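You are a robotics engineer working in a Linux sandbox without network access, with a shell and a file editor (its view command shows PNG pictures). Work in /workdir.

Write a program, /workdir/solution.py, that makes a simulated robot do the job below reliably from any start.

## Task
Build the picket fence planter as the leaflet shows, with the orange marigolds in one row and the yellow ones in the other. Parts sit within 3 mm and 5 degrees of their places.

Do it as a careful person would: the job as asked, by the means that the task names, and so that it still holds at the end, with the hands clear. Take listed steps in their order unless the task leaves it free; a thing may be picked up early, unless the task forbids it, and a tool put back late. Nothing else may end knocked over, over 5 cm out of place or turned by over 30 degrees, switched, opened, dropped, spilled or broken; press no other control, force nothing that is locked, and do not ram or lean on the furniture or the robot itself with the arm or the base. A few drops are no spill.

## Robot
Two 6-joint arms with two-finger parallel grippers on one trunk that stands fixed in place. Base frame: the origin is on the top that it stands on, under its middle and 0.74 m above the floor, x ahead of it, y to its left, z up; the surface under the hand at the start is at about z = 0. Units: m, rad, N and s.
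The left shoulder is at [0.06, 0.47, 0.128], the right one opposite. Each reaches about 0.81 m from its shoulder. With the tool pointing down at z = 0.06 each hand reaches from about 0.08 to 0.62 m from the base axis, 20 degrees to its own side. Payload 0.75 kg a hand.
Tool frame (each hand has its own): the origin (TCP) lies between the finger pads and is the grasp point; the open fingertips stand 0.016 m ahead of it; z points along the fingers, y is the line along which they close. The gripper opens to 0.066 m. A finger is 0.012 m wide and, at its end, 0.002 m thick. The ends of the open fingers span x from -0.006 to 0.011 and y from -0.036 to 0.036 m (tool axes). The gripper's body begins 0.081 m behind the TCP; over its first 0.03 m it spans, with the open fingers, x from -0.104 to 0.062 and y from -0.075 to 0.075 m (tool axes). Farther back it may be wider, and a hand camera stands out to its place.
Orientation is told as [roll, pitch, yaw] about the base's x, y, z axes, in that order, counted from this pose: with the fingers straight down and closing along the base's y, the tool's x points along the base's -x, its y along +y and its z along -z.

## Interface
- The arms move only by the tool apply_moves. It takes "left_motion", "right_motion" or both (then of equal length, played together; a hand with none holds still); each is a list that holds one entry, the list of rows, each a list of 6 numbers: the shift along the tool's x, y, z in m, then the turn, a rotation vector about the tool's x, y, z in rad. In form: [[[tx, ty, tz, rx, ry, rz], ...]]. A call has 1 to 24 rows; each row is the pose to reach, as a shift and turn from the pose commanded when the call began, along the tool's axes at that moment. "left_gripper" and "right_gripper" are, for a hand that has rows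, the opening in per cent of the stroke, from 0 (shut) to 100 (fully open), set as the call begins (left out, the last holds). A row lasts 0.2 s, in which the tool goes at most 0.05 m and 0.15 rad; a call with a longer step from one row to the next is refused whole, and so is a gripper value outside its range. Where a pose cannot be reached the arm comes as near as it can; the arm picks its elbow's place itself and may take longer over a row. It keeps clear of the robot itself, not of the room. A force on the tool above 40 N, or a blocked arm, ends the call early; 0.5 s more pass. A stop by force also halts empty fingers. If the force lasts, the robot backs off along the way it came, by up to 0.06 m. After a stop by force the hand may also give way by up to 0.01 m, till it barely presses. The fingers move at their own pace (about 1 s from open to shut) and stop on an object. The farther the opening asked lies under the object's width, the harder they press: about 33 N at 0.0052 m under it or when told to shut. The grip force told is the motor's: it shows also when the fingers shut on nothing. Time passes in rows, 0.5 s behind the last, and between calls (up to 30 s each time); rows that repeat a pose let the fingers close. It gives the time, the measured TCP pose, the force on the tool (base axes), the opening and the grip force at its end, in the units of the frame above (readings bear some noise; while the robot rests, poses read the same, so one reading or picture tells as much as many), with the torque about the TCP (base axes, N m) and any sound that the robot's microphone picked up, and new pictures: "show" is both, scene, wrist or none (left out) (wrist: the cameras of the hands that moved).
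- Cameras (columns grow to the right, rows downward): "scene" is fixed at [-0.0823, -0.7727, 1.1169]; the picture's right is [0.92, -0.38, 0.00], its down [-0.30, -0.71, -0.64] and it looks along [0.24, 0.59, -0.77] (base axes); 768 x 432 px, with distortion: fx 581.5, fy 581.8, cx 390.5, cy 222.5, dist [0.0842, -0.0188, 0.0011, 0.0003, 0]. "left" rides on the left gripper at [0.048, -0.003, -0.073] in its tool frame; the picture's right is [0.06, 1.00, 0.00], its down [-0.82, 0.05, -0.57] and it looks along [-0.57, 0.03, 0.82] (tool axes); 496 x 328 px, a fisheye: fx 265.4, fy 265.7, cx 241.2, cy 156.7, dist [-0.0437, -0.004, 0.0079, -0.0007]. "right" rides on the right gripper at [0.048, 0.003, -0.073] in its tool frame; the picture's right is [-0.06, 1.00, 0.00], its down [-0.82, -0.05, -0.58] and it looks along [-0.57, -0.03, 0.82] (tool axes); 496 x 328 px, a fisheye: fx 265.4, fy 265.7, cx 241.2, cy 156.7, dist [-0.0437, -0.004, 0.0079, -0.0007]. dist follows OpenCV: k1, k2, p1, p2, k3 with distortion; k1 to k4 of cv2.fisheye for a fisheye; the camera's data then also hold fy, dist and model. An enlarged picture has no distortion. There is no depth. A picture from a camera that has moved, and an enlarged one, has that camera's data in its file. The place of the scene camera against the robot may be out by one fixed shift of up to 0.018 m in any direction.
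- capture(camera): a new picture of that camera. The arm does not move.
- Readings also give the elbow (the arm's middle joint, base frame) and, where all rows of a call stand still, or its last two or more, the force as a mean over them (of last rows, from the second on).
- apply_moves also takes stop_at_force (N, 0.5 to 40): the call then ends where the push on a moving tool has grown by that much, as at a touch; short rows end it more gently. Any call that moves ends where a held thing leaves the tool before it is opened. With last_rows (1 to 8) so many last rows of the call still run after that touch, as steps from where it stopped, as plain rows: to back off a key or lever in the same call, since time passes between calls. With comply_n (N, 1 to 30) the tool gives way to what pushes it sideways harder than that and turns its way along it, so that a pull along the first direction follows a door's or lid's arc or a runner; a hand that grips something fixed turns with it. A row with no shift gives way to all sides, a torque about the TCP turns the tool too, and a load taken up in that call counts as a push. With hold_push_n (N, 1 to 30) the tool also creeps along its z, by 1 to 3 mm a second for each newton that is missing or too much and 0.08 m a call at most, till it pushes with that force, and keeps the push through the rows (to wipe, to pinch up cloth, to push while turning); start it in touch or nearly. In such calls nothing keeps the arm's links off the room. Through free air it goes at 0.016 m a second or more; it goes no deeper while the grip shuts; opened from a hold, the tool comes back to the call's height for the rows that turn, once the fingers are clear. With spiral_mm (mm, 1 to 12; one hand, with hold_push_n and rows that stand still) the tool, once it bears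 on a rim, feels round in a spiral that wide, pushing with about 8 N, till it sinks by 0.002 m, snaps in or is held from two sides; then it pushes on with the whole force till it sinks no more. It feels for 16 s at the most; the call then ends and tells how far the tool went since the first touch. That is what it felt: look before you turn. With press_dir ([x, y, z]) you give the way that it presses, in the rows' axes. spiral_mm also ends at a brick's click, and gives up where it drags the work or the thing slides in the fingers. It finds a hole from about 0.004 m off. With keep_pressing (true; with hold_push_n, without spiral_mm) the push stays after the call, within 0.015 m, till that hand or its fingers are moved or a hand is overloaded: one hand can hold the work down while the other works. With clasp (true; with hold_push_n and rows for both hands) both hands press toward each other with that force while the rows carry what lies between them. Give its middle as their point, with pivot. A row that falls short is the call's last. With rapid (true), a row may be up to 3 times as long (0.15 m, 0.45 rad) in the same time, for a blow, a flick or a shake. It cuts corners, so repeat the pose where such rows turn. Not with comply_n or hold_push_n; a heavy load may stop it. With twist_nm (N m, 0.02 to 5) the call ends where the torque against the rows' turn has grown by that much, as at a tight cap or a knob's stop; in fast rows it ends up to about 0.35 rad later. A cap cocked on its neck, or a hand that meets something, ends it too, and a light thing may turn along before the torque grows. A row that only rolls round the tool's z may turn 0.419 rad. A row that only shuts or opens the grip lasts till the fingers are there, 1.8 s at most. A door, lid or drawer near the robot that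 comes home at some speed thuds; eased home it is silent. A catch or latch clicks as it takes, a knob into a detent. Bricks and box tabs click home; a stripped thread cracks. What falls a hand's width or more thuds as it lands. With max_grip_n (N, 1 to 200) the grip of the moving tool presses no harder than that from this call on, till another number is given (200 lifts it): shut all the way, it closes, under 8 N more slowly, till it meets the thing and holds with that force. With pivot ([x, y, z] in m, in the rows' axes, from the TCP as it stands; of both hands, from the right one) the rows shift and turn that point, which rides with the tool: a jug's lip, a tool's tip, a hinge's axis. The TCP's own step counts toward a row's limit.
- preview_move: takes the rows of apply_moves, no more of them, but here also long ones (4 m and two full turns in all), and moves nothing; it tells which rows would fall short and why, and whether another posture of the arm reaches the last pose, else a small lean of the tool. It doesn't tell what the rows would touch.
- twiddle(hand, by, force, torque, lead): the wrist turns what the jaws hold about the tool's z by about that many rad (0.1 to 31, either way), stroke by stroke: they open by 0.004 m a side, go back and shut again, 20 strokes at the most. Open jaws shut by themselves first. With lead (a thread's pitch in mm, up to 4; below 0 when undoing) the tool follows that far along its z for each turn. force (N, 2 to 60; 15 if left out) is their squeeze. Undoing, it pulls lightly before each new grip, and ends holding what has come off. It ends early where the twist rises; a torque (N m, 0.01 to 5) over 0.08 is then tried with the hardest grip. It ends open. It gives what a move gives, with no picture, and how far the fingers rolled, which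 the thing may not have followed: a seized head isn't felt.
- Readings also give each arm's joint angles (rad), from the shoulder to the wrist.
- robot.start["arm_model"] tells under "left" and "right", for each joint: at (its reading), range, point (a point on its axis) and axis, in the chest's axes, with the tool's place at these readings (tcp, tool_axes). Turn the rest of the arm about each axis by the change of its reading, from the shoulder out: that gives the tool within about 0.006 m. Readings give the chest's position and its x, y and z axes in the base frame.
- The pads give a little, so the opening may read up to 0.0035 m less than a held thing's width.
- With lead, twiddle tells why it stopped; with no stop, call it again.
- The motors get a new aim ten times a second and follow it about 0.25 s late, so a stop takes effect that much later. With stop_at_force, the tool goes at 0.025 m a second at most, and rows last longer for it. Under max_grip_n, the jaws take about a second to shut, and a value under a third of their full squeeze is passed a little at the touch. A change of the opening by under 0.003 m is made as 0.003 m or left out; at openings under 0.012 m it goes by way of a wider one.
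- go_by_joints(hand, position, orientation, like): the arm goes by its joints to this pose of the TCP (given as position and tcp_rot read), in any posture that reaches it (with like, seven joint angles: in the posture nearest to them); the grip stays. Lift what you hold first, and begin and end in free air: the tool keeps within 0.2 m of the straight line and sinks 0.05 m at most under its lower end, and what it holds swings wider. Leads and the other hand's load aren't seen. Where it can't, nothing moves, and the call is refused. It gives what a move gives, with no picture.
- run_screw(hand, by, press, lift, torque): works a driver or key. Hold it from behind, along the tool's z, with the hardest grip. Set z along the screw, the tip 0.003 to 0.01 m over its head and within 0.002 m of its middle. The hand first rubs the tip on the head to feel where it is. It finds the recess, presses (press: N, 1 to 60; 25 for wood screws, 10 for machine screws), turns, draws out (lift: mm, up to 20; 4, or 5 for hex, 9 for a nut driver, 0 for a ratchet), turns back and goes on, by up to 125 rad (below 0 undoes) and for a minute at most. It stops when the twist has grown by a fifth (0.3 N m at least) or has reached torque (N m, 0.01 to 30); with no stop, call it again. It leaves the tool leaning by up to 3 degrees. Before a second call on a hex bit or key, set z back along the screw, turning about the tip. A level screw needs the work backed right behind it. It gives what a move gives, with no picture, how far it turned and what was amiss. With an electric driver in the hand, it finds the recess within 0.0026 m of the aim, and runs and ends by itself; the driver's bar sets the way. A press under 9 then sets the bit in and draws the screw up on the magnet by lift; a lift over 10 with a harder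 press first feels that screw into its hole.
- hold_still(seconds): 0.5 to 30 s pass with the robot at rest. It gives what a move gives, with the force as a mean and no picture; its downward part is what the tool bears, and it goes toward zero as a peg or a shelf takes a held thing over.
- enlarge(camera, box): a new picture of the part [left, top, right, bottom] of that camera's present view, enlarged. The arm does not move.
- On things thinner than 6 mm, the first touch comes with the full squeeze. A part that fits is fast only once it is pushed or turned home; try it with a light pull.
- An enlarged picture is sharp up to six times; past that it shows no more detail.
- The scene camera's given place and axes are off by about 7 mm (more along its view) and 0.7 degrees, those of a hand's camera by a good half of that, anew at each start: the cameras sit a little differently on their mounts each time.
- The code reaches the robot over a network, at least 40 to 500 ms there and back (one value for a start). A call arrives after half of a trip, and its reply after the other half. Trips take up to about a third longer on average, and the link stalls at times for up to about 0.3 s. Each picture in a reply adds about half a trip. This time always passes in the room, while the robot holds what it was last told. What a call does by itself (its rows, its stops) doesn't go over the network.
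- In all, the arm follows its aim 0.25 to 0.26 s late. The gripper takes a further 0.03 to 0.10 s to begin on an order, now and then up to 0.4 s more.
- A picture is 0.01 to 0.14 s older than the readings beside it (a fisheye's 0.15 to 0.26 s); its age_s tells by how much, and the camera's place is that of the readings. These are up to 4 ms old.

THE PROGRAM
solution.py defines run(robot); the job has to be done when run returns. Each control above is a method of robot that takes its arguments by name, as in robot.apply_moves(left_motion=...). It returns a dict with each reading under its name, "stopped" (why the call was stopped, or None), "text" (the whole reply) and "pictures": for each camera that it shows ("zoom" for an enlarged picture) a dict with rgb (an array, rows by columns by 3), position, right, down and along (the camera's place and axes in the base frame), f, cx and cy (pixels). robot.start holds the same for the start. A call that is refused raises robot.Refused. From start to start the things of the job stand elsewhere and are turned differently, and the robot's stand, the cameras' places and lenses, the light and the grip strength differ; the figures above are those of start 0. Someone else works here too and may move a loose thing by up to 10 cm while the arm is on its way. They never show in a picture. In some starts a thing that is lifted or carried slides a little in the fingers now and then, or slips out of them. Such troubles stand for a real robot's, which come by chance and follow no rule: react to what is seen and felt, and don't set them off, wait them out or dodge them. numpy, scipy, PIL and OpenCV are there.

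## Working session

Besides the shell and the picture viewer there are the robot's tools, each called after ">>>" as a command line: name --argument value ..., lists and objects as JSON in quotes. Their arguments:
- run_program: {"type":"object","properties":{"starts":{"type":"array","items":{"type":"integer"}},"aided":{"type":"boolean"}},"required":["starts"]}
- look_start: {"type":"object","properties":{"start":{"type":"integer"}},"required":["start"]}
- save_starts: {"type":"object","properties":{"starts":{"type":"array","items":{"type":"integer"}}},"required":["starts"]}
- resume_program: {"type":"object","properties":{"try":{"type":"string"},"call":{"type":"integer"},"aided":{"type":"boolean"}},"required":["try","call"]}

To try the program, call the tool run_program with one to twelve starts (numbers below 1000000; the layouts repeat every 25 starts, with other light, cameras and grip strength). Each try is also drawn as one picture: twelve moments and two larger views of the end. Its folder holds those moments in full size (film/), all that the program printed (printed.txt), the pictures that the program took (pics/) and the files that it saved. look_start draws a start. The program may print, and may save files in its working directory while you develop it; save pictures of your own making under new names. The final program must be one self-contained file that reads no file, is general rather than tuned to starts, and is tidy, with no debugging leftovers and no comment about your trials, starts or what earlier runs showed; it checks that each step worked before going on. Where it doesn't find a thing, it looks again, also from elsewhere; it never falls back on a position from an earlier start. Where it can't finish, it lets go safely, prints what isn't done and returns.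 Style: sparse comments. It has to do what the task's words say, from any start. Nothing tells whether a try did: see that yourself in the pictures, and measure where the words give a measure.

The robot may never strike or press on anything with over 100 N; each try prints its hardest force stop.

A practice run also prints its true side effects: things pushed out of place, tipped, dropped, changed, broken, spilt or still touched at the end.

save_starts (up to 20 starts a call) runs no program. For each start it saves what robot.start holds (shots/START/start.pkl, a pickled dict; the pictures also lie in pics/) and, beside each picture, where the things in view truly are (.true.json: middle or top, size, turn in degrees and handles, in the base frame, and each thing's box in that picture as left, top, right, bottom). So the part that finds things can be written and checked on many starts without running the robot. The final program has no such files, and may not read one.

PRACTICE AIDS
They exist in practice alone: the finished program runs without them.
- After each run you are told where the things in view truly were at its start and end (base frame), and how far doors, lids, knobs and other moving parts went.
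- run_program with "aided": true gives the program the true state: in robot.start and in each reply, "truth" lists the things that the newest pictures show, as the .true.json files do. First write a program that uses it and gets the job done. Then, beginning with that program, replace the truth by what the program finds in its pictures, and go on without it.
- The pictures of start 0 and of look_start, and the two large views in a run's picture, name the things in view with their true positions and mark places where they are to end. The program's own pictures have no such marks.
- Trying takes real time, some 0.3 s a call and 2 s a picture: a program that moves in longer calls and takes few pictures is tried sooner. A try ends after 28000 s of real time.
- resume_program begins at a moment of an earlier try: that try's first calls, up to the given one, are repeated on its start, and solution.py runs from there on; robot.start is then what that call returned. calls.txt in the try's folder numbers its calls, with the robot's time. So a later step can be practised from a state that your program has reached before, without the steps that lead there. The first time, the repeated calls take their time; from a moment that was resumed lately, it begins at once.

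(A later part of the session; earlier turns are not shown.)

```bash
cd /workdir && cat src/d_arm.py src/e_scene.py
```

```text
# ---------------------------------------------------------------- arms

class Trouble(Exception):
    """A step did not go as planned."""


class Arm:
    """One arm. Its readings are taken to true poses by a mounting, joint offsets and a camera mount."""
    SPREAD = np.r_[[8 * MM] * 3, [0.012] * 3, [0.012] * 3, [0.06] * 3, [6 * MM] * 3, [0.02] * 3]
    TRIM = vec(0, -6, 8, 0, -14, 0) * 1e-3
    STIFFNESS = vec(90, 140)
    EAGER = vec(0.3, 5, 2.5, 0.3, 0.3, 0.3)

    def __init__(self, call, start, name):
        self.call, self.name = call, name
        self.side = 1 if name == "left" else -1
        self.chain = Chain(start["arm_model"][name], np.round(start["chest position"], 3))
        self.load = self.grip = None
        self.read(start)
        self.command = pose(self.reading[:3, 3], DOWN)
        self.trim, self.adrift = self.TRIM, False
        self.friction = np.array([(1.5, 18, 9, 1.5, 2.5, 1.5), (1.5, 11, 7, 1.5, 2.5, 1.5)]) * 1e-3
        view = View(start["pictures"][name])
        self.cast, self.lens = view.table_colour(), view
        self.told_mount = inv(self.reading) @ view.told
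        self.eye = shifted(self.told_mount, -2.6 * MM * EX)
        self.calibrate(np.zeros(18))

    def read(self, reply):
        turn = Rotation.from_euler("xyz", reply[self.name + "_tcp_rot"]).as_matrix()
        self.reading = pose(reply[self.name + "_position"], turn @ DOWN)
        self.gap, self.joints = reply[self.name + "_finger_gap"], list(reply[self.name + "_joint angles"])
        self.q = self.chain.inverse(self.reading)
        elbow, wrist, _ = self.chain.links(self.q)
        torques = cross(np.array(reply[self.name + "_wrist_force"]), wrist - [self.chain.shoulder, elbow])
        self.windup = np.r_[0, torques @ heading(self.q[0] + PI / 2) / self.STIFFNESS, 0, 0, 0]

    def calibrate(self, errors):
        self.errors, self.offsets = errors, errors[6:12]
        self.stand = pose(self.chain.shoulder) @ twist(errors[:6]) @ pose(-self.chain.shoulder)
        self.mount = self.told_mount @ twist(errors[12:])
        self.to_tool = self.mount @ inv(self.eye)
        self.undo = inv(self.stand), inv(self.to_tool)

    def tool(self, q):
        return self.stand @ self.chain.forward(q + self.offsets) @ self.to_tool

    @property
    def pose(self):
        return self.tool(self.q)

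    def limbs(self, q):
        """Poses of the foot, the upper arm, the forearm and the tool."""
        elbow, wrist, flange = self.chain.links(q + self.offsets)
        shoulder, across = self.chain.shoulder, heading(q[0] + PI / 2)
        limbs = [flat(*shoulder[:2], 0), pose(shoulder, frame(elbow - shoulder, across)),
                 pose(elbow, frame(wrist - elbow, across)), flange @ self.to_tool]
        return [self.stand @ limb for limb in limbs]

    def bodies(self):
        return list(zip((ARM_FOOT, UPPER_ARM, FOREARM, hand_shape(round(self.gap / MM))), self.limbs(self.q)))

    def ease(self, q):
        """How far a posture is from the joint limits, from full stretch and from a straight wrist."""
        low, high = self.chain.limits.T
        return min((q - low).min(), (high - q).min(), q[2] - self.chain.crook - 0.3, q[4] - 0.22)

    def solve(self, T, ease=0.06):
        q = self.chain.inverse(self.undo[0] @ T @ self.undo[1]) - self.offsets
        return q if self.ease(q) > ease else None

    def play(self, postures, **options):
        poses = [self.chain.forward(q) for q in postures]
        for first in range(0, len(poses), 24):
            batch = poses[first:first + 24]
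            rows = [untwist(inv(self.command) @ T).tolist() for T in batch]
            reply = self.call("apply_moves", **{self.name + "_motion": [rows]}, **options)
            self.command = batch[-1]
            if reply["stopped"]:
                self.command, self.adrift = self.chain.forward(self.q + self.TRIM + self.windup), True
                raise Trouble(f"the {self.name} arm stopped: {reply['stopped']}")

    def follow(self, corners, pace=1.0, rest=0):
        postures = [self.chain.inverse(self.command)]
        for corner in corners:
            count, longest = 1, 1
            while longest >= 1:
                count = int(np.ceil(count * longest))
                line = np.linspace(postures[-1], corner, count + 1)
                poses = [self.chain.forward(q) for q in line]
                steps = np.array([untwist(inv(a) @ b) for a, b in zip(poses, poses[1:])])
                longest = max(norm(steps[:, :3], axis=1).max() / 0.045, norm(steps[:, 3:], axis=1).max() / 0.14,
                              np.abs(line[1] - line[0]).max() / 0.2) / pace
            postures += list(line[1:])
        self.play(postures[1:] + postures[-1:] * rest)

    def travel(self, route):
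        self.trim = self.TRIM
        self.follow([q + self.trim for q in route], pace=0.75 if self.load else 1.0, rest=1)

    def realign(self):
        """After a stop the commanded pose is not known; a move to a stated pose sets it again."""
        angles = Rotation.from_matrix(self.command[:3, :3] @ DOWN).as_euler("xyz")
        reply = self.call("go_by_joints", hand=self.name, position=self.command[:3, 3].tolist(),
                          orientation=angles.tolist(), like=self.joints)
        self.adrift = bool(reply["stopped"])

    def steer(self, T, free=True):
        """A short move that leans against the joints' friction, which it learns in free air."""
        goal, before = self.solve(T, ease=0.0), self.q
        if goal is None:
            raise Trouble(f"the {self.name} arm cannot reach on")
        aim = goal + self.trim + np.clip((goal - before) * self.EAGER, -self.friction[0], self.friction[1])
        self.follow([aim], 0.3, int(norm(T[:3, 3] - self.pose[:3, 3]) > 8 * MM))
        self.trim = np.clip(self.trim + 0.5 * (aim - self.q - self.windup - self.trim), -0.06, 0.06)
        for joint in (1, 2) * free:
            way = np.sign(goal[joint] - before[joint])
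            excess = np.clip(way * self.windup[joint], 0.003, 0.03) - self.friction[int(way > 0), joint]
            if excess > 0 or way * (self.q - before)[joint] > 0.005:
                self.friction[int(way > 0), joint] += 0.25 * excess

    def miss(self, T, points):
        return place(self.pose, points) - place(T, points)

    def settle(self, T, points=(FINGERTIP * EZ,), within=1.0 * MM, tries=6, free=True):
        for _ in range(tries):
            if norm(self.miss(T, points) * (1, 1, 0.4), axis=1).max() < within:
                break
            self.steer(T, free)

    def glide(self, T, step=12 * MM, start=None, free=True):
        start = self.pose if start is None else start
        count = int(np.ceil(norm(T[:3, 3] - start[:3, 3]) / step))
        for k in range(count):
            self.steer(blend(start, T, (k + 1) / count), free)

    def relax(self):
        self.follow([self.q + self.trim])

    def jaws(self, opening, force=200):
        options = {self.name + "_gripper": float(np.clip(100 * opening / STROKE, 0, 100)), "max_grip_n": force}
        self.play([self.chain.inverse(self.command)] * (1 if opening else 3), **options)

    def grips(self, width):
        return abs(self.gap - width + 1.2 * MM) < 2.2 * MM + 0.08 * width

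    def picture(self, points=None):
        """The whole view, or the part of it that holds the points."""
        if points is not None:
            pixels = self.lens.project(place(inv(self.pose @ self.eye), points))
            half = np.clip(np.ptp(pixels, axis=0).max() / 2 + 14, 45, self.lens.size[1] / 2)
            middle = np.clip((pixels.min(axis=0) + pixels.max(axis=0)) / 2, half, self.lens.size - half)
            box = [int(v) for v in (*(middle - half), *(middle + half))]
            return View(self.call("enlarge", camera=self.name, box=box)["pictures"]["zoom"], self.cast)
        return View(self.call("capture", camera=self.name)["pictures"][self.name], self.cast)


# ---------------------------------------------------------------- what is where

Look = namedtuple("Look", "arm q view gap other_q other_bodies")
Mark = namedtuple("Mark", "arm q spot seen weight")
ON_TABLE = vec(5 * MM, 5 * MM, 0.5 * MM, 0.003, 0.003, 0.05)
CELL = 4 * MM
GRID = np.stack(np.meshgrid(np.arange(-0.1, 0.9, CELL), np.arange(-0.8, 0.64, CELL), [0], indexing="ij"), -1)[:, :, 0]


class Spot:
    """A place where a thing rests."""

    def __init__(self, T):
        self.pose = T


class Thing:
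    """A thing at a spot, in a hand or on another thing."""

    def __init__(self, kind, parent=None, local=None):
        self.kind, self.parent, self.local, self.last = kind, parent, local, None

    @property
    def known(self):
        return self.parent is not None and getattr(self.parent, "known", True)

    @property
    def pose(self):
        return self.parent.pose @ self.local

    def put(self, T, parent=None):
        self.parent = parent or Spot(T)
        self.local = inv(self.parent.pose) @ T

    def forget(self):
        if self.known:
            self.last = self.pose
        self.parent = None

    def points(self, step=12 * MM):
        return place(self.pose, self.kind.hull.skin(step))


def level(T):
    return flat(T[0, 3], T[1, 3], yaw_of(T))


def stalk_pose(shape, heart, axis):
    return pose(heart - shape.heart * axis, frame(axis, vec(1e-4, 0, -1)))


class Scene:
    """The things on the table and the calibration of both arms, from the hands' pictures."""

    def __init__(self, robot):
        self.robot = robot
        self.arms = [Arm(self.call, robot.start, name) for name in ("left", "right")]
        self.base, self.block, self.leaflet, self.carton = map(Thing, (BASE, BLOCK, LEAFLET, CARTON))
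        self.stands = [Thing(STAND), Thing(STAND)]
        self.holders = [Thing(LONG_HOLDER), Thing(SHORT_HOLDER)]
        self.panels = [Thing(kind, holder, pose(vec(0, y, 8) * MM))
                       for kind, holder in zip((LONG, SHORT), self.holders) for y in (28, -28)]
        self.flowers = [Thing(kind) for kind in (ORANGE, YELLOW) for _ in range(3)]
        self.things = [self.block, self.leaflet, self.base, *self.holders, *self.stands, self.carton,
                       *self.panels, *self.flowers]
        self.parts = [self.block, *self.panels, *self.flowers]
        self.marks = []

    def call(self, control, **arguments):
        try:
            reply = getattr(self.robot, control)(**arguments)
        except self.robot.Refused as refusal:
            raise Trouble(f"{control} was refused: {refusal}") from refusal
        if "left_position" in reply:
            for arm in self.arms:
                arm.read(reply)
        return reply

    def other(self, arm):
        return self.arms[arm is self.arms[0]]

    def look(self, arm, points=None):
        view, other = arm.picture(points), self.other(arm)
        return Look(arm, arm.chain.inverse(view.told @ inv(arm.told_mount)), view, arm.gap, other.q, other.bodies())

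    def blockers(self, skip):
        return [(t.kind.hull, t.pose, 0.8 * MM) for t in self.things if t.known and t not in skip]

    def sight(self, look, skip, camera=None):
        camera = look.arm.tool(look.q) @ look.arm.eye if camera is None else camera
        robot = [(fingers_shape(round(look.gap / MM)), camera @ inv(look.arm.eye)), *look.other_bodies]
        return Sight(look.view, camera, [(*body, 1.5 * MM) for body in robot] + self.blockers(skip))

    def mark(self, look, thing, fit):
        """Takes a thing at rest as a landmark."""
        seen = inv(look.arm.tool(look.q) @ look.arm.eye) @ fit.pose
        A = adjoint(inv(seen))
        jitter = A @ np.diag(np.repeat([0.2 * MM, 0.0006], 3) ** 2) @ A.T + np.diag(np.repeat([0.1 * MM, 0.001], 3) ** 2)
        self.marks.append(Mark(look.arm, look.q, thing.parent, seen, fit.info @ np.linalg.inv(np.eye(6) + jitter @ fit.info)))

    def adjust(self, rounds=1):
        """Fits the arms' errors and the landmarks' places to all the marks."""
        spots = list(dict.fromkeys(mark.spot for mark in self.marks))
        stiff = np.diag(np.r_[Arm.SPREAD, Arm.SPREAD, np.ones(3 * len(spots))] ** -2)
        weights = np.array([mark.weight for mark in self.marks])
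        for _ in range(rounds):
            J, miss = np.zeros((len(self.marks), 6, len(stiff))), np.zeros((len(self.marks), 6))
            for k, (arm, q, spot, seen, _) in enumerate(self.marks):
                flange = arm.chain.forward(q + arm.offsets)
                back = inv(flange @ arm.mount @ seen)
                first, place_at = 18 * self.arms.index(arm), 36 + 3 * spots.index(spot)
                J[k, :, first:first + 18] = np.hstack([
                    adjoint(back @ pose(arm.chain.shoulder)),
                    adjoint(back @ pose(flange[:3, 3])) @ arm.chain.jacobian(q + arm.offsets), adjoint(inv(seen))])
                J[k, [0, 1, 5], place_at + np.arange(3)] = -1
                miss[k] = untwist(back @ inv(arm.stand) @ spot.pose)
            errors = np.r_[self.arms[0].errors, self.arms[1].errors, np.zeros(3 * len(spots))]
            trust = np.ones(len(J))
            for power in (0.5, 0.5, 0.5, 0.5, 1, 1, 1, 1):
                weighted = ((weights * trust[:, None, None]) @ J).reshape(-1, len(stiff)).T
                step = np.linalg.solve(weighted @ J.reshape(-1, len(stiff)) + stiff, weighted @ miss.ravel() - stiff @ errors)
                left = miss - J @ step
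                trust = (1 + np.einsum("ki,kij,kj->k", left, weights, left) / 20) ** -power
            for arm, new in zip(self.arms, (errors + step)[:36].reshape(2, 18)):
                arm.calibrate(new)
            for spot, move in zip(spots, step[36:].reshape(-1, 3)):
                spot.pose = spot.pose @ flat(*move)

    def spot_block(self, look):
        """Finds the block by its colour in one picture, which needs no calibration."""
        sight, fits = self.sight(look, self.things), []
        eye = sight.camera[:3, 3]
        for blob in look.view.blobs("green", 1 + 2 * int(look.view.f / 70)):
            rays = look.view.rays(blob) @ sight.camera[:3, :3].T
            if rays[:, 2].max() > -0.35 or not look.view.inside(blob).all():
                continue
            outline = eye + rays * (BLOCK_TOP / 2 - eye[2]) / rays[:, 2:]
            (x, y), sides, angle = cv2.minAreaRect((outline[:, :2] / MM).astype(np.float32))
            if 120 < max(sides) < 230 and 45 < min(sides) < 125:
                guess = flat(x * MM, y * MM, (angle + 90 * (sides[1] > sides[0])) * DEG)
                if self.block.known:
                    guess = nearest(guess, HALF_TURNS, self.block.pose)
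                fit = fit_edges([sight], BLOCK.shape, guess, vec(6 * MM, 6 * MM, 12 * MM, 0.06, 0.06, 0.08), 20 * MM)
                fits.append(fit_edges([sight], BLOCK.shape, fit.pose, (8 * MM, 0.05)))
        fit = max(fits, key=lambda f: f.share * f.count, default=None)
        if fit is None or fit.share < 0.6 or fit.count < 160:
            return False
        if not self.block.known:
            self.block.put(level(fit.pose))
        self.mark(look, self.block, fit)
        self.adjust(3)
        return True


def nearest(T, turns, goal):
    return min((T @ turn for turn in turns), key=lambda option: norm(option[:3, :3] - goal[:3, :3]))


class Survey:
    """Finds things in a set of overview pictures."""

    def __init__(self, scene, looks):
        self.scene, self.looks, self.plans = scene, looks, {}
        self.sights = [scene.sight(look, scene.things) for look in looks]
        self.clear = [self.clear_pixels(sight) for sight in self.sights]

    @staticmethod
    def clear_pixels(sight):
        width, height = sight.view.size.astype(int)
        pixels = np.stack(np.meshgrid(np.arange(1.5, width, 4), np.arange(1.5, height, 4)), axis=-1)
        seen = in_sight(sight, place(sight.camera, sight.view.rays(pixels.reshape(-1, 2))))
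        return cv2.resize(seen.reshape(pixels.shape[:2]).astype(np.float32), (width, height))

    def plan(self, colour, z):
        """From above: the share of the pictures that show this colour at the height z."""
        if (colour, z) not in self.plans:
            total = np.zeros((*GRID.shape[:2], 2), np.float32)
            for sight, clear in zip(self.sights, self.clear):
                points = place(inv(sight.camera), GRID + z * EZ)
                both = sample(np.dstack([sight.view.mask(colour) * clear, clear]), sight.view.project(points))
                total += both * ((sight.camera[2, 3] - z) / norm(points, axis=2, keepdims=True)) ** 2
            self.plans[colour, z] = total[..., 0] / (total[..., 1] + 0.1)
        return self.plans[colour, z]

    def places(self, patches, yaws):
        """The likeliest places of a thing with these patches of colour."""
        radius = 5 + int(max(norm(p[:, :2], axis=1).max() for _, group in patches for p in group) * MM / CELL)
        scores = []
        for yaw in yaws:
            layers = []
            for colour, group in patches:
                stamp = np.zeros((2 * radius + 1,) * 2, np.uint8)
                for patch in group:
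                    corners = place(flat(0, 0, yaw), patch)[:, 1::-1] * MM / CELL + radius
                    cv2.fillConvexPoly(stamp, cv2.convexHull(np.rint(corners * 16).astype(np.int32)), 1, shift=4)
                rim = cv2.dilate(stamp, np.ones((7, 7))) - stamp
                kernel = stamp / stamp.sum() - (colour != "table") * 0.8 * rim / rim.sum()
                layers.append(cv2.filter2D(self.plan(colour, round(group[0][0, 2]) * MM), -1, kernel))
            scores.append(np.prod(np.maximum(layers, 0), axis=0) ** (1 / len(layers)))
        best, turn = np.max(scores, axis=0), np.argmax(scores, axis=0)
        peaks = np.argwhere((best == ndimage.maximum_filter(best, 9)) & (best > 0.12))
        peaks = sorted(map(tuple, peaks), key=lambda cell: -best[cell])[:6]
        return [(best[cell], flat(*GRID[cell][:2], yaws[turn[cell]])) for cell in peaks]

    def fit(self, thing, spread, reach):
        sights = [self.scene.sight(look, [thing]) for look in self.looks]
        points = thing.points(25 * MM)
        sights.sort(key=lambda s: -in_sight(s, points).mean() / norm(s.camera[:3, 3] - points.mean(axis=0)))
        return fit_edges(sights[:5], thing.kind.shape, thing.pose, spread, reach)

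    def taken(self, thing):
        others = [t for t in self.scene.things if t.known and thing not in (t, t.parent)]
        middle = place(thing.pose, [4 * MM * EZ])
        return any(t.kind.hull.distance(place(inv(t.pose), middle))[0] < 0 for t in others)

    def find(self, thing):
        riders = [t for t in self.scene.things if t.parent is thing]
        patches = list(thing.kind.patches) + [(colour, [place(t.local, p * MM) / MM for p in group])
                                              for t in riders for colour, group in t.kind.patches[-1:]]
        found = []
        span = PI if thing.kind is LEAFLET else PI / 2
        for score, T in self.places(patches, np.arange(-span, span, 5 * DEG) + (0 if thing.last is None else yaw_of(thing.last))):
            thing.put(T)
            if not self.taken(thing) and score > 0.75 * max([f[1] for f in found], default=0):
                fit = self.fit(thing, ON_TABLE * 1.5, 18 * MM)
                found.append((fit.share + score, score, level(fit.pose)))
        merit, score, T = max(found, key=lambda f: f[0], default=(0, 0, None))
        thing.parent = None
        if merit > 0.6:
            thing.put(T)
        return merit - score, score

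    def hearts(self, colour):
        """Places where the sight lines of flower heads meet, the best supported first."""
        lines = []
        for sight in self.sights:
            for blob in sight.view.blobs(colour, 3):
                centre, radius = cv2.minEnclosingCircle(blob)
                if radius > 3.5:
                    lines.append((sight.camera[:3, 3], sight.camera[:3, :3] @ sight.view.rays(centre), radius / sight.view.f))
        if not lines:
            return
        eyes, rays, sizes = map(np.array, zip(*lines))
        across = np.eye(3) - rays[:, :, None] * rays[:, None]

        def meet(index):
            low = 0.002 * np.outer(EZ, EZ)
            return np.linalg.solve(across[index].sum(axis=0) + low,
                                   np.einsum("kij,kj->i", across[index], eyes[index]) + low @ EZ * 17 * MM)

        points = np.array([meet([i, j]) for i in range(len(eyes)) for j in range(i + 1)])
        offsets = points[(points[:, 2] > 5 * MM) & (points[:, 2] < 0.2)][:, None] - eyes
        miss, radii = norm(cross(offsets, rays), axis=2), np.sum(offsets * rays, axis=2) * sizes
        support = np.exp(-0.5 * (miss / (4 * MM)) ** 2) * (radii > 9 * MM) * (radii < 32 * MM)
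        while support.size and support.sum(axis=1).max() > 0.5:
            best = support.sum(axis=1).argmax()
            yield meet(np.flatnonzero(support[best] >= 0.3 * support[best].max()))
            support[:, miss[best] < 12 * MM] = 0
            support[best] = 0

    @cached_property
    def thin_green(self):
        return [thin_green(sight.view, 9) for sight in self.sights]

    def stem_axis(self, flower, heart):
        shape = flower.kind.shape
        axes = np.array([heading(yaw) * np.cos(rise) + EZ * np.sin(rise) for rise in np.arange(-88, 90, 4) * DEG
                         for yaw in np.arange(0, 2 * PI, 2.5 * DEG / np.cos(rise))])
        axes = axes[heart[2] - shape.heart * axes[:, 2] > -5 * MM]
        points = heart - axes[:, None] * np.linspace(0.025, shape.heart - 5 * MM, 10)[:, None]
        green, count = 0, 0.3
        for look, image, unhidden in zip(self.looks, self.thin_green, self.clear):
            sight = self.scene.sight(look, [flower])
            if in_sight(sight, heart[None])[0]:
                pixels = sight.view.project(place(inv(sight.camera), points))
                clear = sample(unhidden, pixels)
                green, count = green + sample(image, pixels) * clear, count + clear
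        return axes[np.sqrt(green / count + np.zeros(points.shape[:2])).mean(axis=1).argmax()]

    def find_flowers(self, kind, least_share):
        out = []
        for heart in self.hearts(kind.name.split()[0]):
            flower = next((f for f in self.scene.flowers if f.kind is kind and not f.known), None)
            if flower is None:
                break
            if any(shape.distance(place(inv(T), heart[None]))[0] < 6 * MM for shape, T, _ in self.scene.blockers([])):
                continue
            flower.put(stalk_pose(kind.shape, heart, self.stem_axis(flower, heart)))
            fit = self.fit(flower, (5 * MM, 0.06), 12 * MM)
            flower.parent = None
            out.append(fit.share)
            if fit.share > least_share:
                flower.put(pose(fit.pose[:3, 3], frame(fit.pose[:3, 2], -EZ)))
        return out


def thin_green(view, width):
    red, blue, _ = view.chroma
    green = np.clip(-blue - 1.5 * red, 0, None) * (red < 0.22)
    ridge = cv2.morphologyEx(green.astype(np.float32), cv2.MORPH_TOPHAT, np.ones((width, width)))
    return cv2.GaussianBlur(np.clip(ridge / 0.2 - 0.25, 0, 1), (0, 0), 1)
```

```bash
cd /workdir && cat src/f_motion.py src/g_plan.py
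```

```text
# ---------------------------------------------------------------- free space

FAR = 30 * MM
UNSEEN = Shape([slab(1000, 1000, (-10, 150)), stack(((460, 1000), 1000, 0), ((580, 1000), 1000, 280))])
WALL = Shape([slab((0, 500), 1000, (0, 1500))])


class Room:
    """The obstacles as one arm meets them."""

    def __init__(self, scene, arm, skip=(), alone=False, coming=()):
        self.arm = arm
        bodies = [(t.kind.hull, t.pose) for t in scene.things if t.known and t not in skip and t.parent is not arm]
        bodies += [*coming, (POLE, pose()), arm.bodies()[0]] + scene.other(arm).bodies()[:1 if alone else 4]
        if scene.leaflet.known:
            bodies.append((WALL, pose((scene.leaflet.pose[0, 3] + 0.11) * EX)))
        else:
            bodies.append((UNSEEN, pose()))
        self.bodies = [(shape, inv(T)) for shape, T in bodies]

    def around(self, points, berth=0.0, floor=0.0):
        """The distance from the points to the nearest obstacle, up to FAR."""
        berth = np.broadcast_to(berth, len(points))
        room = min(FAR, (points[:, 2] - berth).min() - floor)
        middle = (points.min(axis=0) + points.max(axis=0)) / 2
        radius = norm(points - middle, axis=1).max() + berth.max()
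        for shape, back in self.bodies:
            centre = place(back, middle)
            if room > 0 and norm(centre - np.clip(centre, shape.low, shape.high)) < radius + room:
                local = place(back, points)
                near = np.all(np.maximum(shape.low - local, local - shape.high) < (room + berth)[:, None], axis=1)
                if near.any():
                    room = min(room, (shape.distance(local[near]) - berth[near]).min())
        return room

    def hand(self, T, gap, floor=0.0):
        points, berth = hand_skin(round(gap / MM))
        return self.around(place(T, points), berth, floor)

    def forearm(self, q):
        _, _, forearm, tool = self.arm.limbs(q)
        own = FOREARM.distance(place(inv(forearm) @ tool, np.vstack([PALM[0], PALM[3]]) * MM)).min()
        return min(self.around(place(forearm, FOREARM.skin(30 * MM)), 5 * MM), 3 * own)

    def posture(self, q):
        arm, T = self.arm, self.arm.tool(q)
        room = min(self.hand(T, arm.gap), self.forearm(q))
        if arm.load:
            room = min(room, self.around(place(T @ arm.load.local, arm.load.kind.hull.skin(8 * MM))))
        return room

    def route(self, goal):
        """Corners of a free way through joint space, or None."""
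        arm, start = self.arm, self.arm.q
        ends = [(q, max(self.posture(q), 0) - 2 * MM) for q in (start, goal)]
        lever = vec(0.6, 0.6, 0.45, 0.2, 0.25, 0.12)

        def free(a, b):
            line = np.linspace(a, b, 2 + int(norm((b - a) * lever) / 0.02))[1:]
            return all(self.posture(q) > min(22 * MM, *(room + 0.1 * norm((q - end) * lever) for end, room in ends))
                       for q in rng.permutation(line))

        raised = [[start - lift * a, goal - lift * b] for lift in np.outer((0.15, 0.3, 0.5), np.eye(6)[1])
                  for a, b in ((1, 0), (0, 1), (1, 1))]
        detours = [[up[0], (up[0] + up[1]) / 2 + rng.normal(size=6) * 0.35 + vec(0, -0.3, 0.3, 0, 0, 0), up[1]]
                   for up in (raised * 6)]
        for vias in [[]] + raised + detours:
            corners = [start] + [q for q in vias if norm(q - start) * norm(q - goal) > 0] + [goal]
            if all(arm.ease(q) > 0 for q in corners[1:-1]) and all(free(a, b) for a, b in zip(corners, corners[1:])):
                return corners[1:]
        return None


def gaze(arm, eye, target, radius, roll, aside):
    """The tool pose that shows a ball around the target as far above the fingertips as it can."""
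    ahead, up = unit(target - eye), np.clip(0.6 - radius / norm(target - eye), 0.08, 0.3)
    return pose(eye, frame(ahead, cross(EZ, ahead)) @ rot(EZ * roll) @ rot(EY * aside) @ rot(EX * -up)) @ inv(arm.eye)


def vantages(scene, arm, groups, skip, earlier, distance):
    """Postures that have each group of points in sight, at an angle to the earlier looks; best first."""
    groups = [group[::1 + len(group) // 50] for group in groups]
    points, room = np.vstack(groups), Room(scene, arm)
    weights = np.concatenate([np.full(len(group), weight / len(group)) for group, weight in zip(groups, (3, 2))])
    target, radius = (points.min(axis=0) + points.max(axis=0)) / 2, 0.4 * norm(np.ptp(points, axis=0))
    blockers = [(shape, T, 3 * MM) for shape, T, *_ in scene.blockers(skip) + scene.other(arm).bodies()]
    before = [unit((look.arm.tool(look.q) @ look.arm.eye)[:3, 3] - target) for look in earlier]
    extent = np.cov(groups[0].T)
    options = []
    for yaw, rise, stretch in itertools.product(np.arange(24) * PI / 12, np.arange(20, 86, 13) * DEG, (0.8, 1, 1.25, 1.6)):
        out = heading(yaw) * np.cos(rise) + EZ * np.sin(rise)
        eye = target + out * distance * stretch
        postures = (arm.solve(gaze(arm, eye, target, radius, roll, aside), 0.12)
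                    for roll, aside in ((0, 0), (0.7, 0), (-0.7, 0), (0, 0.4), (0, -0.4), (1.5, 0), (-1.5, 0)))
        q = next((q for q in postures if q is not None), None) if norm(eye - arm.chain.shoulder) < 0.73 else None
        if q is not None:
            tool = arm.tool(q)
            seen = in_sight(Sight(arm.lens, tool @ arm.eye, [(fingers_shape(66), tool, MM)] + blockers), points)
            fresh = min([np.arccos(np.clip(out @ b, -1, 1)) for b in before] + [1.0])
            broadside = np.sqrt(1 - out @ extent @ out / np.trace(extent))
            merit = weights @ seen + 1.5 * fresh + broadside - abs(np.log(stretch)) - 0.05 * norm(q - arm.q)
            options.append((merit + rng.normal() * 0.05, q))
    options.sort(key=lambda option: -option[0])
    return (q for _, q in options if room.posture(q) > 25 * MM)


# ---------------------------------------------------------------- choosing grips

Seat = namedtuple("Seat", "parent local entry hover stops")
Placing = namedtuple("Placing", "cost seat local stop")
Pick = namedtuple("Pick", "cost arm part grip turn")
Meeting = namedtuple("Meeting", "cost q grip turn")
NO_WAY = Placing(np.inf, None, None, None)
BACK_OFF = 50 * MM
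HAND_OVER = 2.5


def backed(T, by):
    return T @ pose(-by * EZ)


def sits(part, seat):
    off, feet = nearest(inv(seat.parent.pose @ seat.local) @ part.pose, part.kind.turns, pose()), part.kind.hull.feet
    return norm(place(off, feet) - feet, axis=1).max() < 3 * MM and off[2, 2] > np.cos(5.5 * DEG)


def strain(room, stations, floor=0.0):
    """The cost of passing through stations, each a tool pose and an opening; infinite if barred."""
    arm, postures, space = room.arm, [], FAR
    for T, _ in stations:
        postures.append(arm.solve(T))
        if postures[-1] is None or np.abs(postures[-1] - postures[0]).max() > 1.2:
            return np.inf
    for T, gap in stations:
        space = min(space, room.hand(T, gap, floor))
        if space < 0.8 * MM:
            return np.inf
    if room.forearm(postures[0]) < 8 * MM:
        return np.inf
    return 4 * max(0.3 - min(map(arm.ease, postures)), 0) + 2 * max(1 - space / (4.5 * MM), 0)


class Planner:
    """Finds ways for one kind of part into its seats, with hand-overs where one arm cannot do it all."""

    def __init__(self, scene, kind, seats=(), coming=(), skip=()):
        self.scene, self.kind, self.seats, self.coming = scene, kind, seats, coming
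        self.rooms = {arm: Room(scene, arm, skip, True, coming) for arm in scene.arms}
        self.known = {}

    def recall(self, work, arm, grip, *more):
        key = work.__name__, arm, grip.pose.tobytes(), more
            self.known[key] = work(arm, grip, *more)

    def try_seat(self, arm, grip, seat, local):
        home = seat.parent.pose @ local @ grip.pose
        best = NO_WAY
        if arm.solve(shifted(home, seat.hover * EZ)) is not None:
            for stop, extra in seat.stops:
                T, loose = shifted(home, stop * EZ), min(grip.opening, grip.width + 8 * MM)
                if extra < best.cost:
                    cost = extra + strain(self.rooms[arm], [
                        (T, loose), (T, grip.width), (backed(T, 20 * MM), loose), (backed(T, BACK_OFF), loose),
                        (shifted(home, (stop + seat.hover) / 2 * EZ), loose), (shifted(home, seat.hover * EZ), loose)])
                    best = min(best, Placing(cost, seat, local, stop), key=lambda p: p.cost)
        return best

    def placing(self, arm, grip):
        return min((self.try_seat(arm, grip, seat, seat.local @ turn) for seat in self.seats for turn in self.kind.turns),
                   key=lambda p: p.cost)

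    def offers(self, arm, grip):
        """Postures in which the arm holds the part out to the other one."""
        middle, rolls, postures = place(inv(grip.pose), self.kind.hull.middle), range(0, 360, 45), []
        for spot, yaw, pitch, roll in itertools.product(((0.26, 0, 0.26), (0.33, 0, 0.28)), (40, 65, 90, 115), (25, 45, 65), rolls):
            R = rot(EZ * -arm.side * yaw * DEG) @ rot(EY * -pitch * DEG) @ DOWN @ rot(EZ * roll * DEG)
            postures.append(arm.solve(pose(spot - R @ middle, R), 0.2))
        return sorted((q for q in postures if q is not None), key=lambda q: -arm.ease(q))

    def meeting(self, arm, held, grip):
        taker, (points, berth) = self.scene.other(arm), hand_skin(round(grip.opening / MM))
        for turn in self.kind.turns:
            relative = inv(held.pose) @ turn @ grip.pose
            if norm(place(relative, FINGERTIP * EZ) - FINGERTIP * EZ) < 17 * MM:
                continue
            offers = [q for q in self.recall(self.offers, arm, held) if taker.solve(arm.tool(q) @ relative, 0.2) is not None]
            if offers and all((hand_shape(round(gap / MM)).distance(place(backed(relative, by), points)) - berth).min() > 5 * MM
                              for gap in (held.width, held.opening) for by in (0, BACK_OFF / 2)):
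                for q in offers:
                    given, taken = arm.tool(q), arm.tool(q) @ relative
                    if all(strain(self.rooms[who], [(T, STROKE), (backed(T, BACK_OFF), STROKE)]) < 0.5
                           for who, T in ((arm, given), (taker, taken))):
                        return q, turn
        return None

    def hand_over(self, arm, held, more):
        """The best hand-over after which the part gets home with so many more of them at most."""
        taker = self.scene.other(arm)
        ranked = sorted(((grip.cost + self.onward(taker, grip, more), grip) for grip in self.kind.grips), key=lambda r: r[0])
        for cost, grip in ranked[:30]:
            met = self.meeting(arm, held, grip) if cost < np.inf else None
            if met:
                return Meeting(cost + HAND_OVER, met[0], grip, met[1])
        return Meeting(np.inf, None, None, None)

    def onward(self, arm, grip, hand_overs):
        if not self.seats:
            return 0.0
        cost = self.recall(self.placing, arm, grip).cost
        if hand_overs and cost > HAND_OVER + 0.5:
            cost = min(cost, self.recall(self.hand_over, arm, grip, hand_overs - 1).cost)
        return cost

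    def picks(self, part, arm):
        room = Room(self.scene, arm, [part], True, self.coming)
        for grip in self.kind.grips:
            options = []
            for turn in self.kind.turns:
                T = part.pose @ turn @ grip.pose
                if T[2, 2] < -0.3 and abs(T[2, 1]) < 0.75:
                    stations = [(backed(T, by), grip.opening) for by in (0, 20 * MM, BACK_OFF)]
                    stations += [(T, grip.width), (shifted(T, BACK_OFF * EZ), grip.width)]
                    options.append(Pick(grip.cost + 3 * abs(T[2, 1]) + strain(room, stations, -2 * MM), arm, part, grip, turn))
            yield from sorted((p for p in options if p.cost < np.inf), key=lambda p: p.cost)[:1]

    def pick(self, parts):
        picks = sorted((p for part in parts for arm in self.scene.arms for p in self.picks(part, arm)), key=lambda p: p.cost)
        best, least = None, np.inf
        for hand_overs in range(3):
            for pick in picks:
                if pick.cost + hand_overs * (HAND_OVER + 0.5) + 0.2 < least:
                    total = pick.cost + self.onward(pick.arm, pick.grip, hand_overs)
                    if total < least:
                        best, least = pick._replace(cost=total), total
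        return best


class Planting:
    """Chooses the rows and the order of the holes so that no flower bars the way for a later one."""
    KINDS = (ORANGE, YELLOW)
    LAYOUTS = [frozenset((hole, (hole // 3 + swap) % 2) for hole in range(6)) for swap in (0, 1)]

    def __init__(self, scene):
        stops = [(BLOCK_TOP - depth * MM, cost) for depth, cost in ((28, 0), (20, 0.2), (15, 0.7), (11, 1.6))]
        self.scene = scene
        self.seats = [Seat(scene.block, pose(hole - BLOCK_TOP * EZ), BLOCK_TOP, BLOCK_TOP + 48 * MM, stops) for hole in HOLES]

    @cache
    def effort(self, hole, colour, planted):
        scene, kind = self.scene, self.KINDS[colour]
        coming = [(self.KINDS[c].hull, scene.block.pose @ self.seats[h].local) for h, c in planted]
        planner = Planner(scene, kind, [self.seats[hole]], coming, scene.flowers)
        costs = []
        for arm in scene.arms:
            costs.append(9.0)
            for grip in sorted(kind.grips, key=lambda g: g.cost):
                if grip.pose[2, 2] < 0 and grip.cost + 0.5 < costs[-1]:
                    costs[-1] = min(costs[-1], grip.cost + planner.placing(arm, grip).cost)
        return min(costs) + 0.3 * min(max(costs), 4)

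    def choices(self, planted, layout):
        """The flowers that may come next, each with the least effort to finish after it."""
        wanted = layout - planted
        return [(self.effort(*step, planted) + min(self.choices(planted | {step}, layout), default=[0])[0], step)
                for step in wanted if step[1] == min(colour for _, colour in wanted)]

    def next(self):
        """The kind of flower that is due and its holes; None when all are in."""
        standing = {(hole, self.KINDS[1] is flower.kind) for hole, seat in enumerate(self.seats)
                    for flower in self.scene.flowers if flower.known and sits(flower, seat)}
        most = max(len(layout & standing) for layout in self.LAYOUTS)
        choices = sorted(choice for layout in self.LAYOUTS if len(layout & standing) == most
                         for choice in self.choices(layout & standing, layout))
        if not choices:
            return None
        holes = {hole for effort, (hole, _) in choices if effort < choices[0][0] + 0.6}
        return self.KINDS[choices[0][1][1]], [self.seats[hole] for hole in sorted(holes)]


def clear_seats(scene, arm, kind):
    """Free places on the table where the arm can lay a part down; the roomiest first."""
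    room, skin = Room(scene, arm, alone=True), kind.hull.skin(12 * MM)
    spots = [(arm.chain.shoulder * (1, 1, 0) + out * heading(-arm.side * yaw * DEG), -arm.side * yaw * DEG)
             for out in (0.36, 0.4, 0.32, 0.44, 0.28, 0.48) for yaw in range(-10, 100, 8)]
    for berth, turn in itertools.product((50, 35, 20), (0, 0.8, -0.8, 1.6, -1.6)):
        for spot, yaw in spots:
            T = flat(*spot[:2], yaw + turn)
            if (abs(spot[1]) < 0.5 and norm(spot - scene.base.pose[:3, 3]) > 0.22
                    and room.around(place(T @ kind.rest, skin), berth * MM, -1) > 0):
                yield Seat(Spot(T), kind.rest, 0, BACK_OFF, [(3 * MM, 0)])
```

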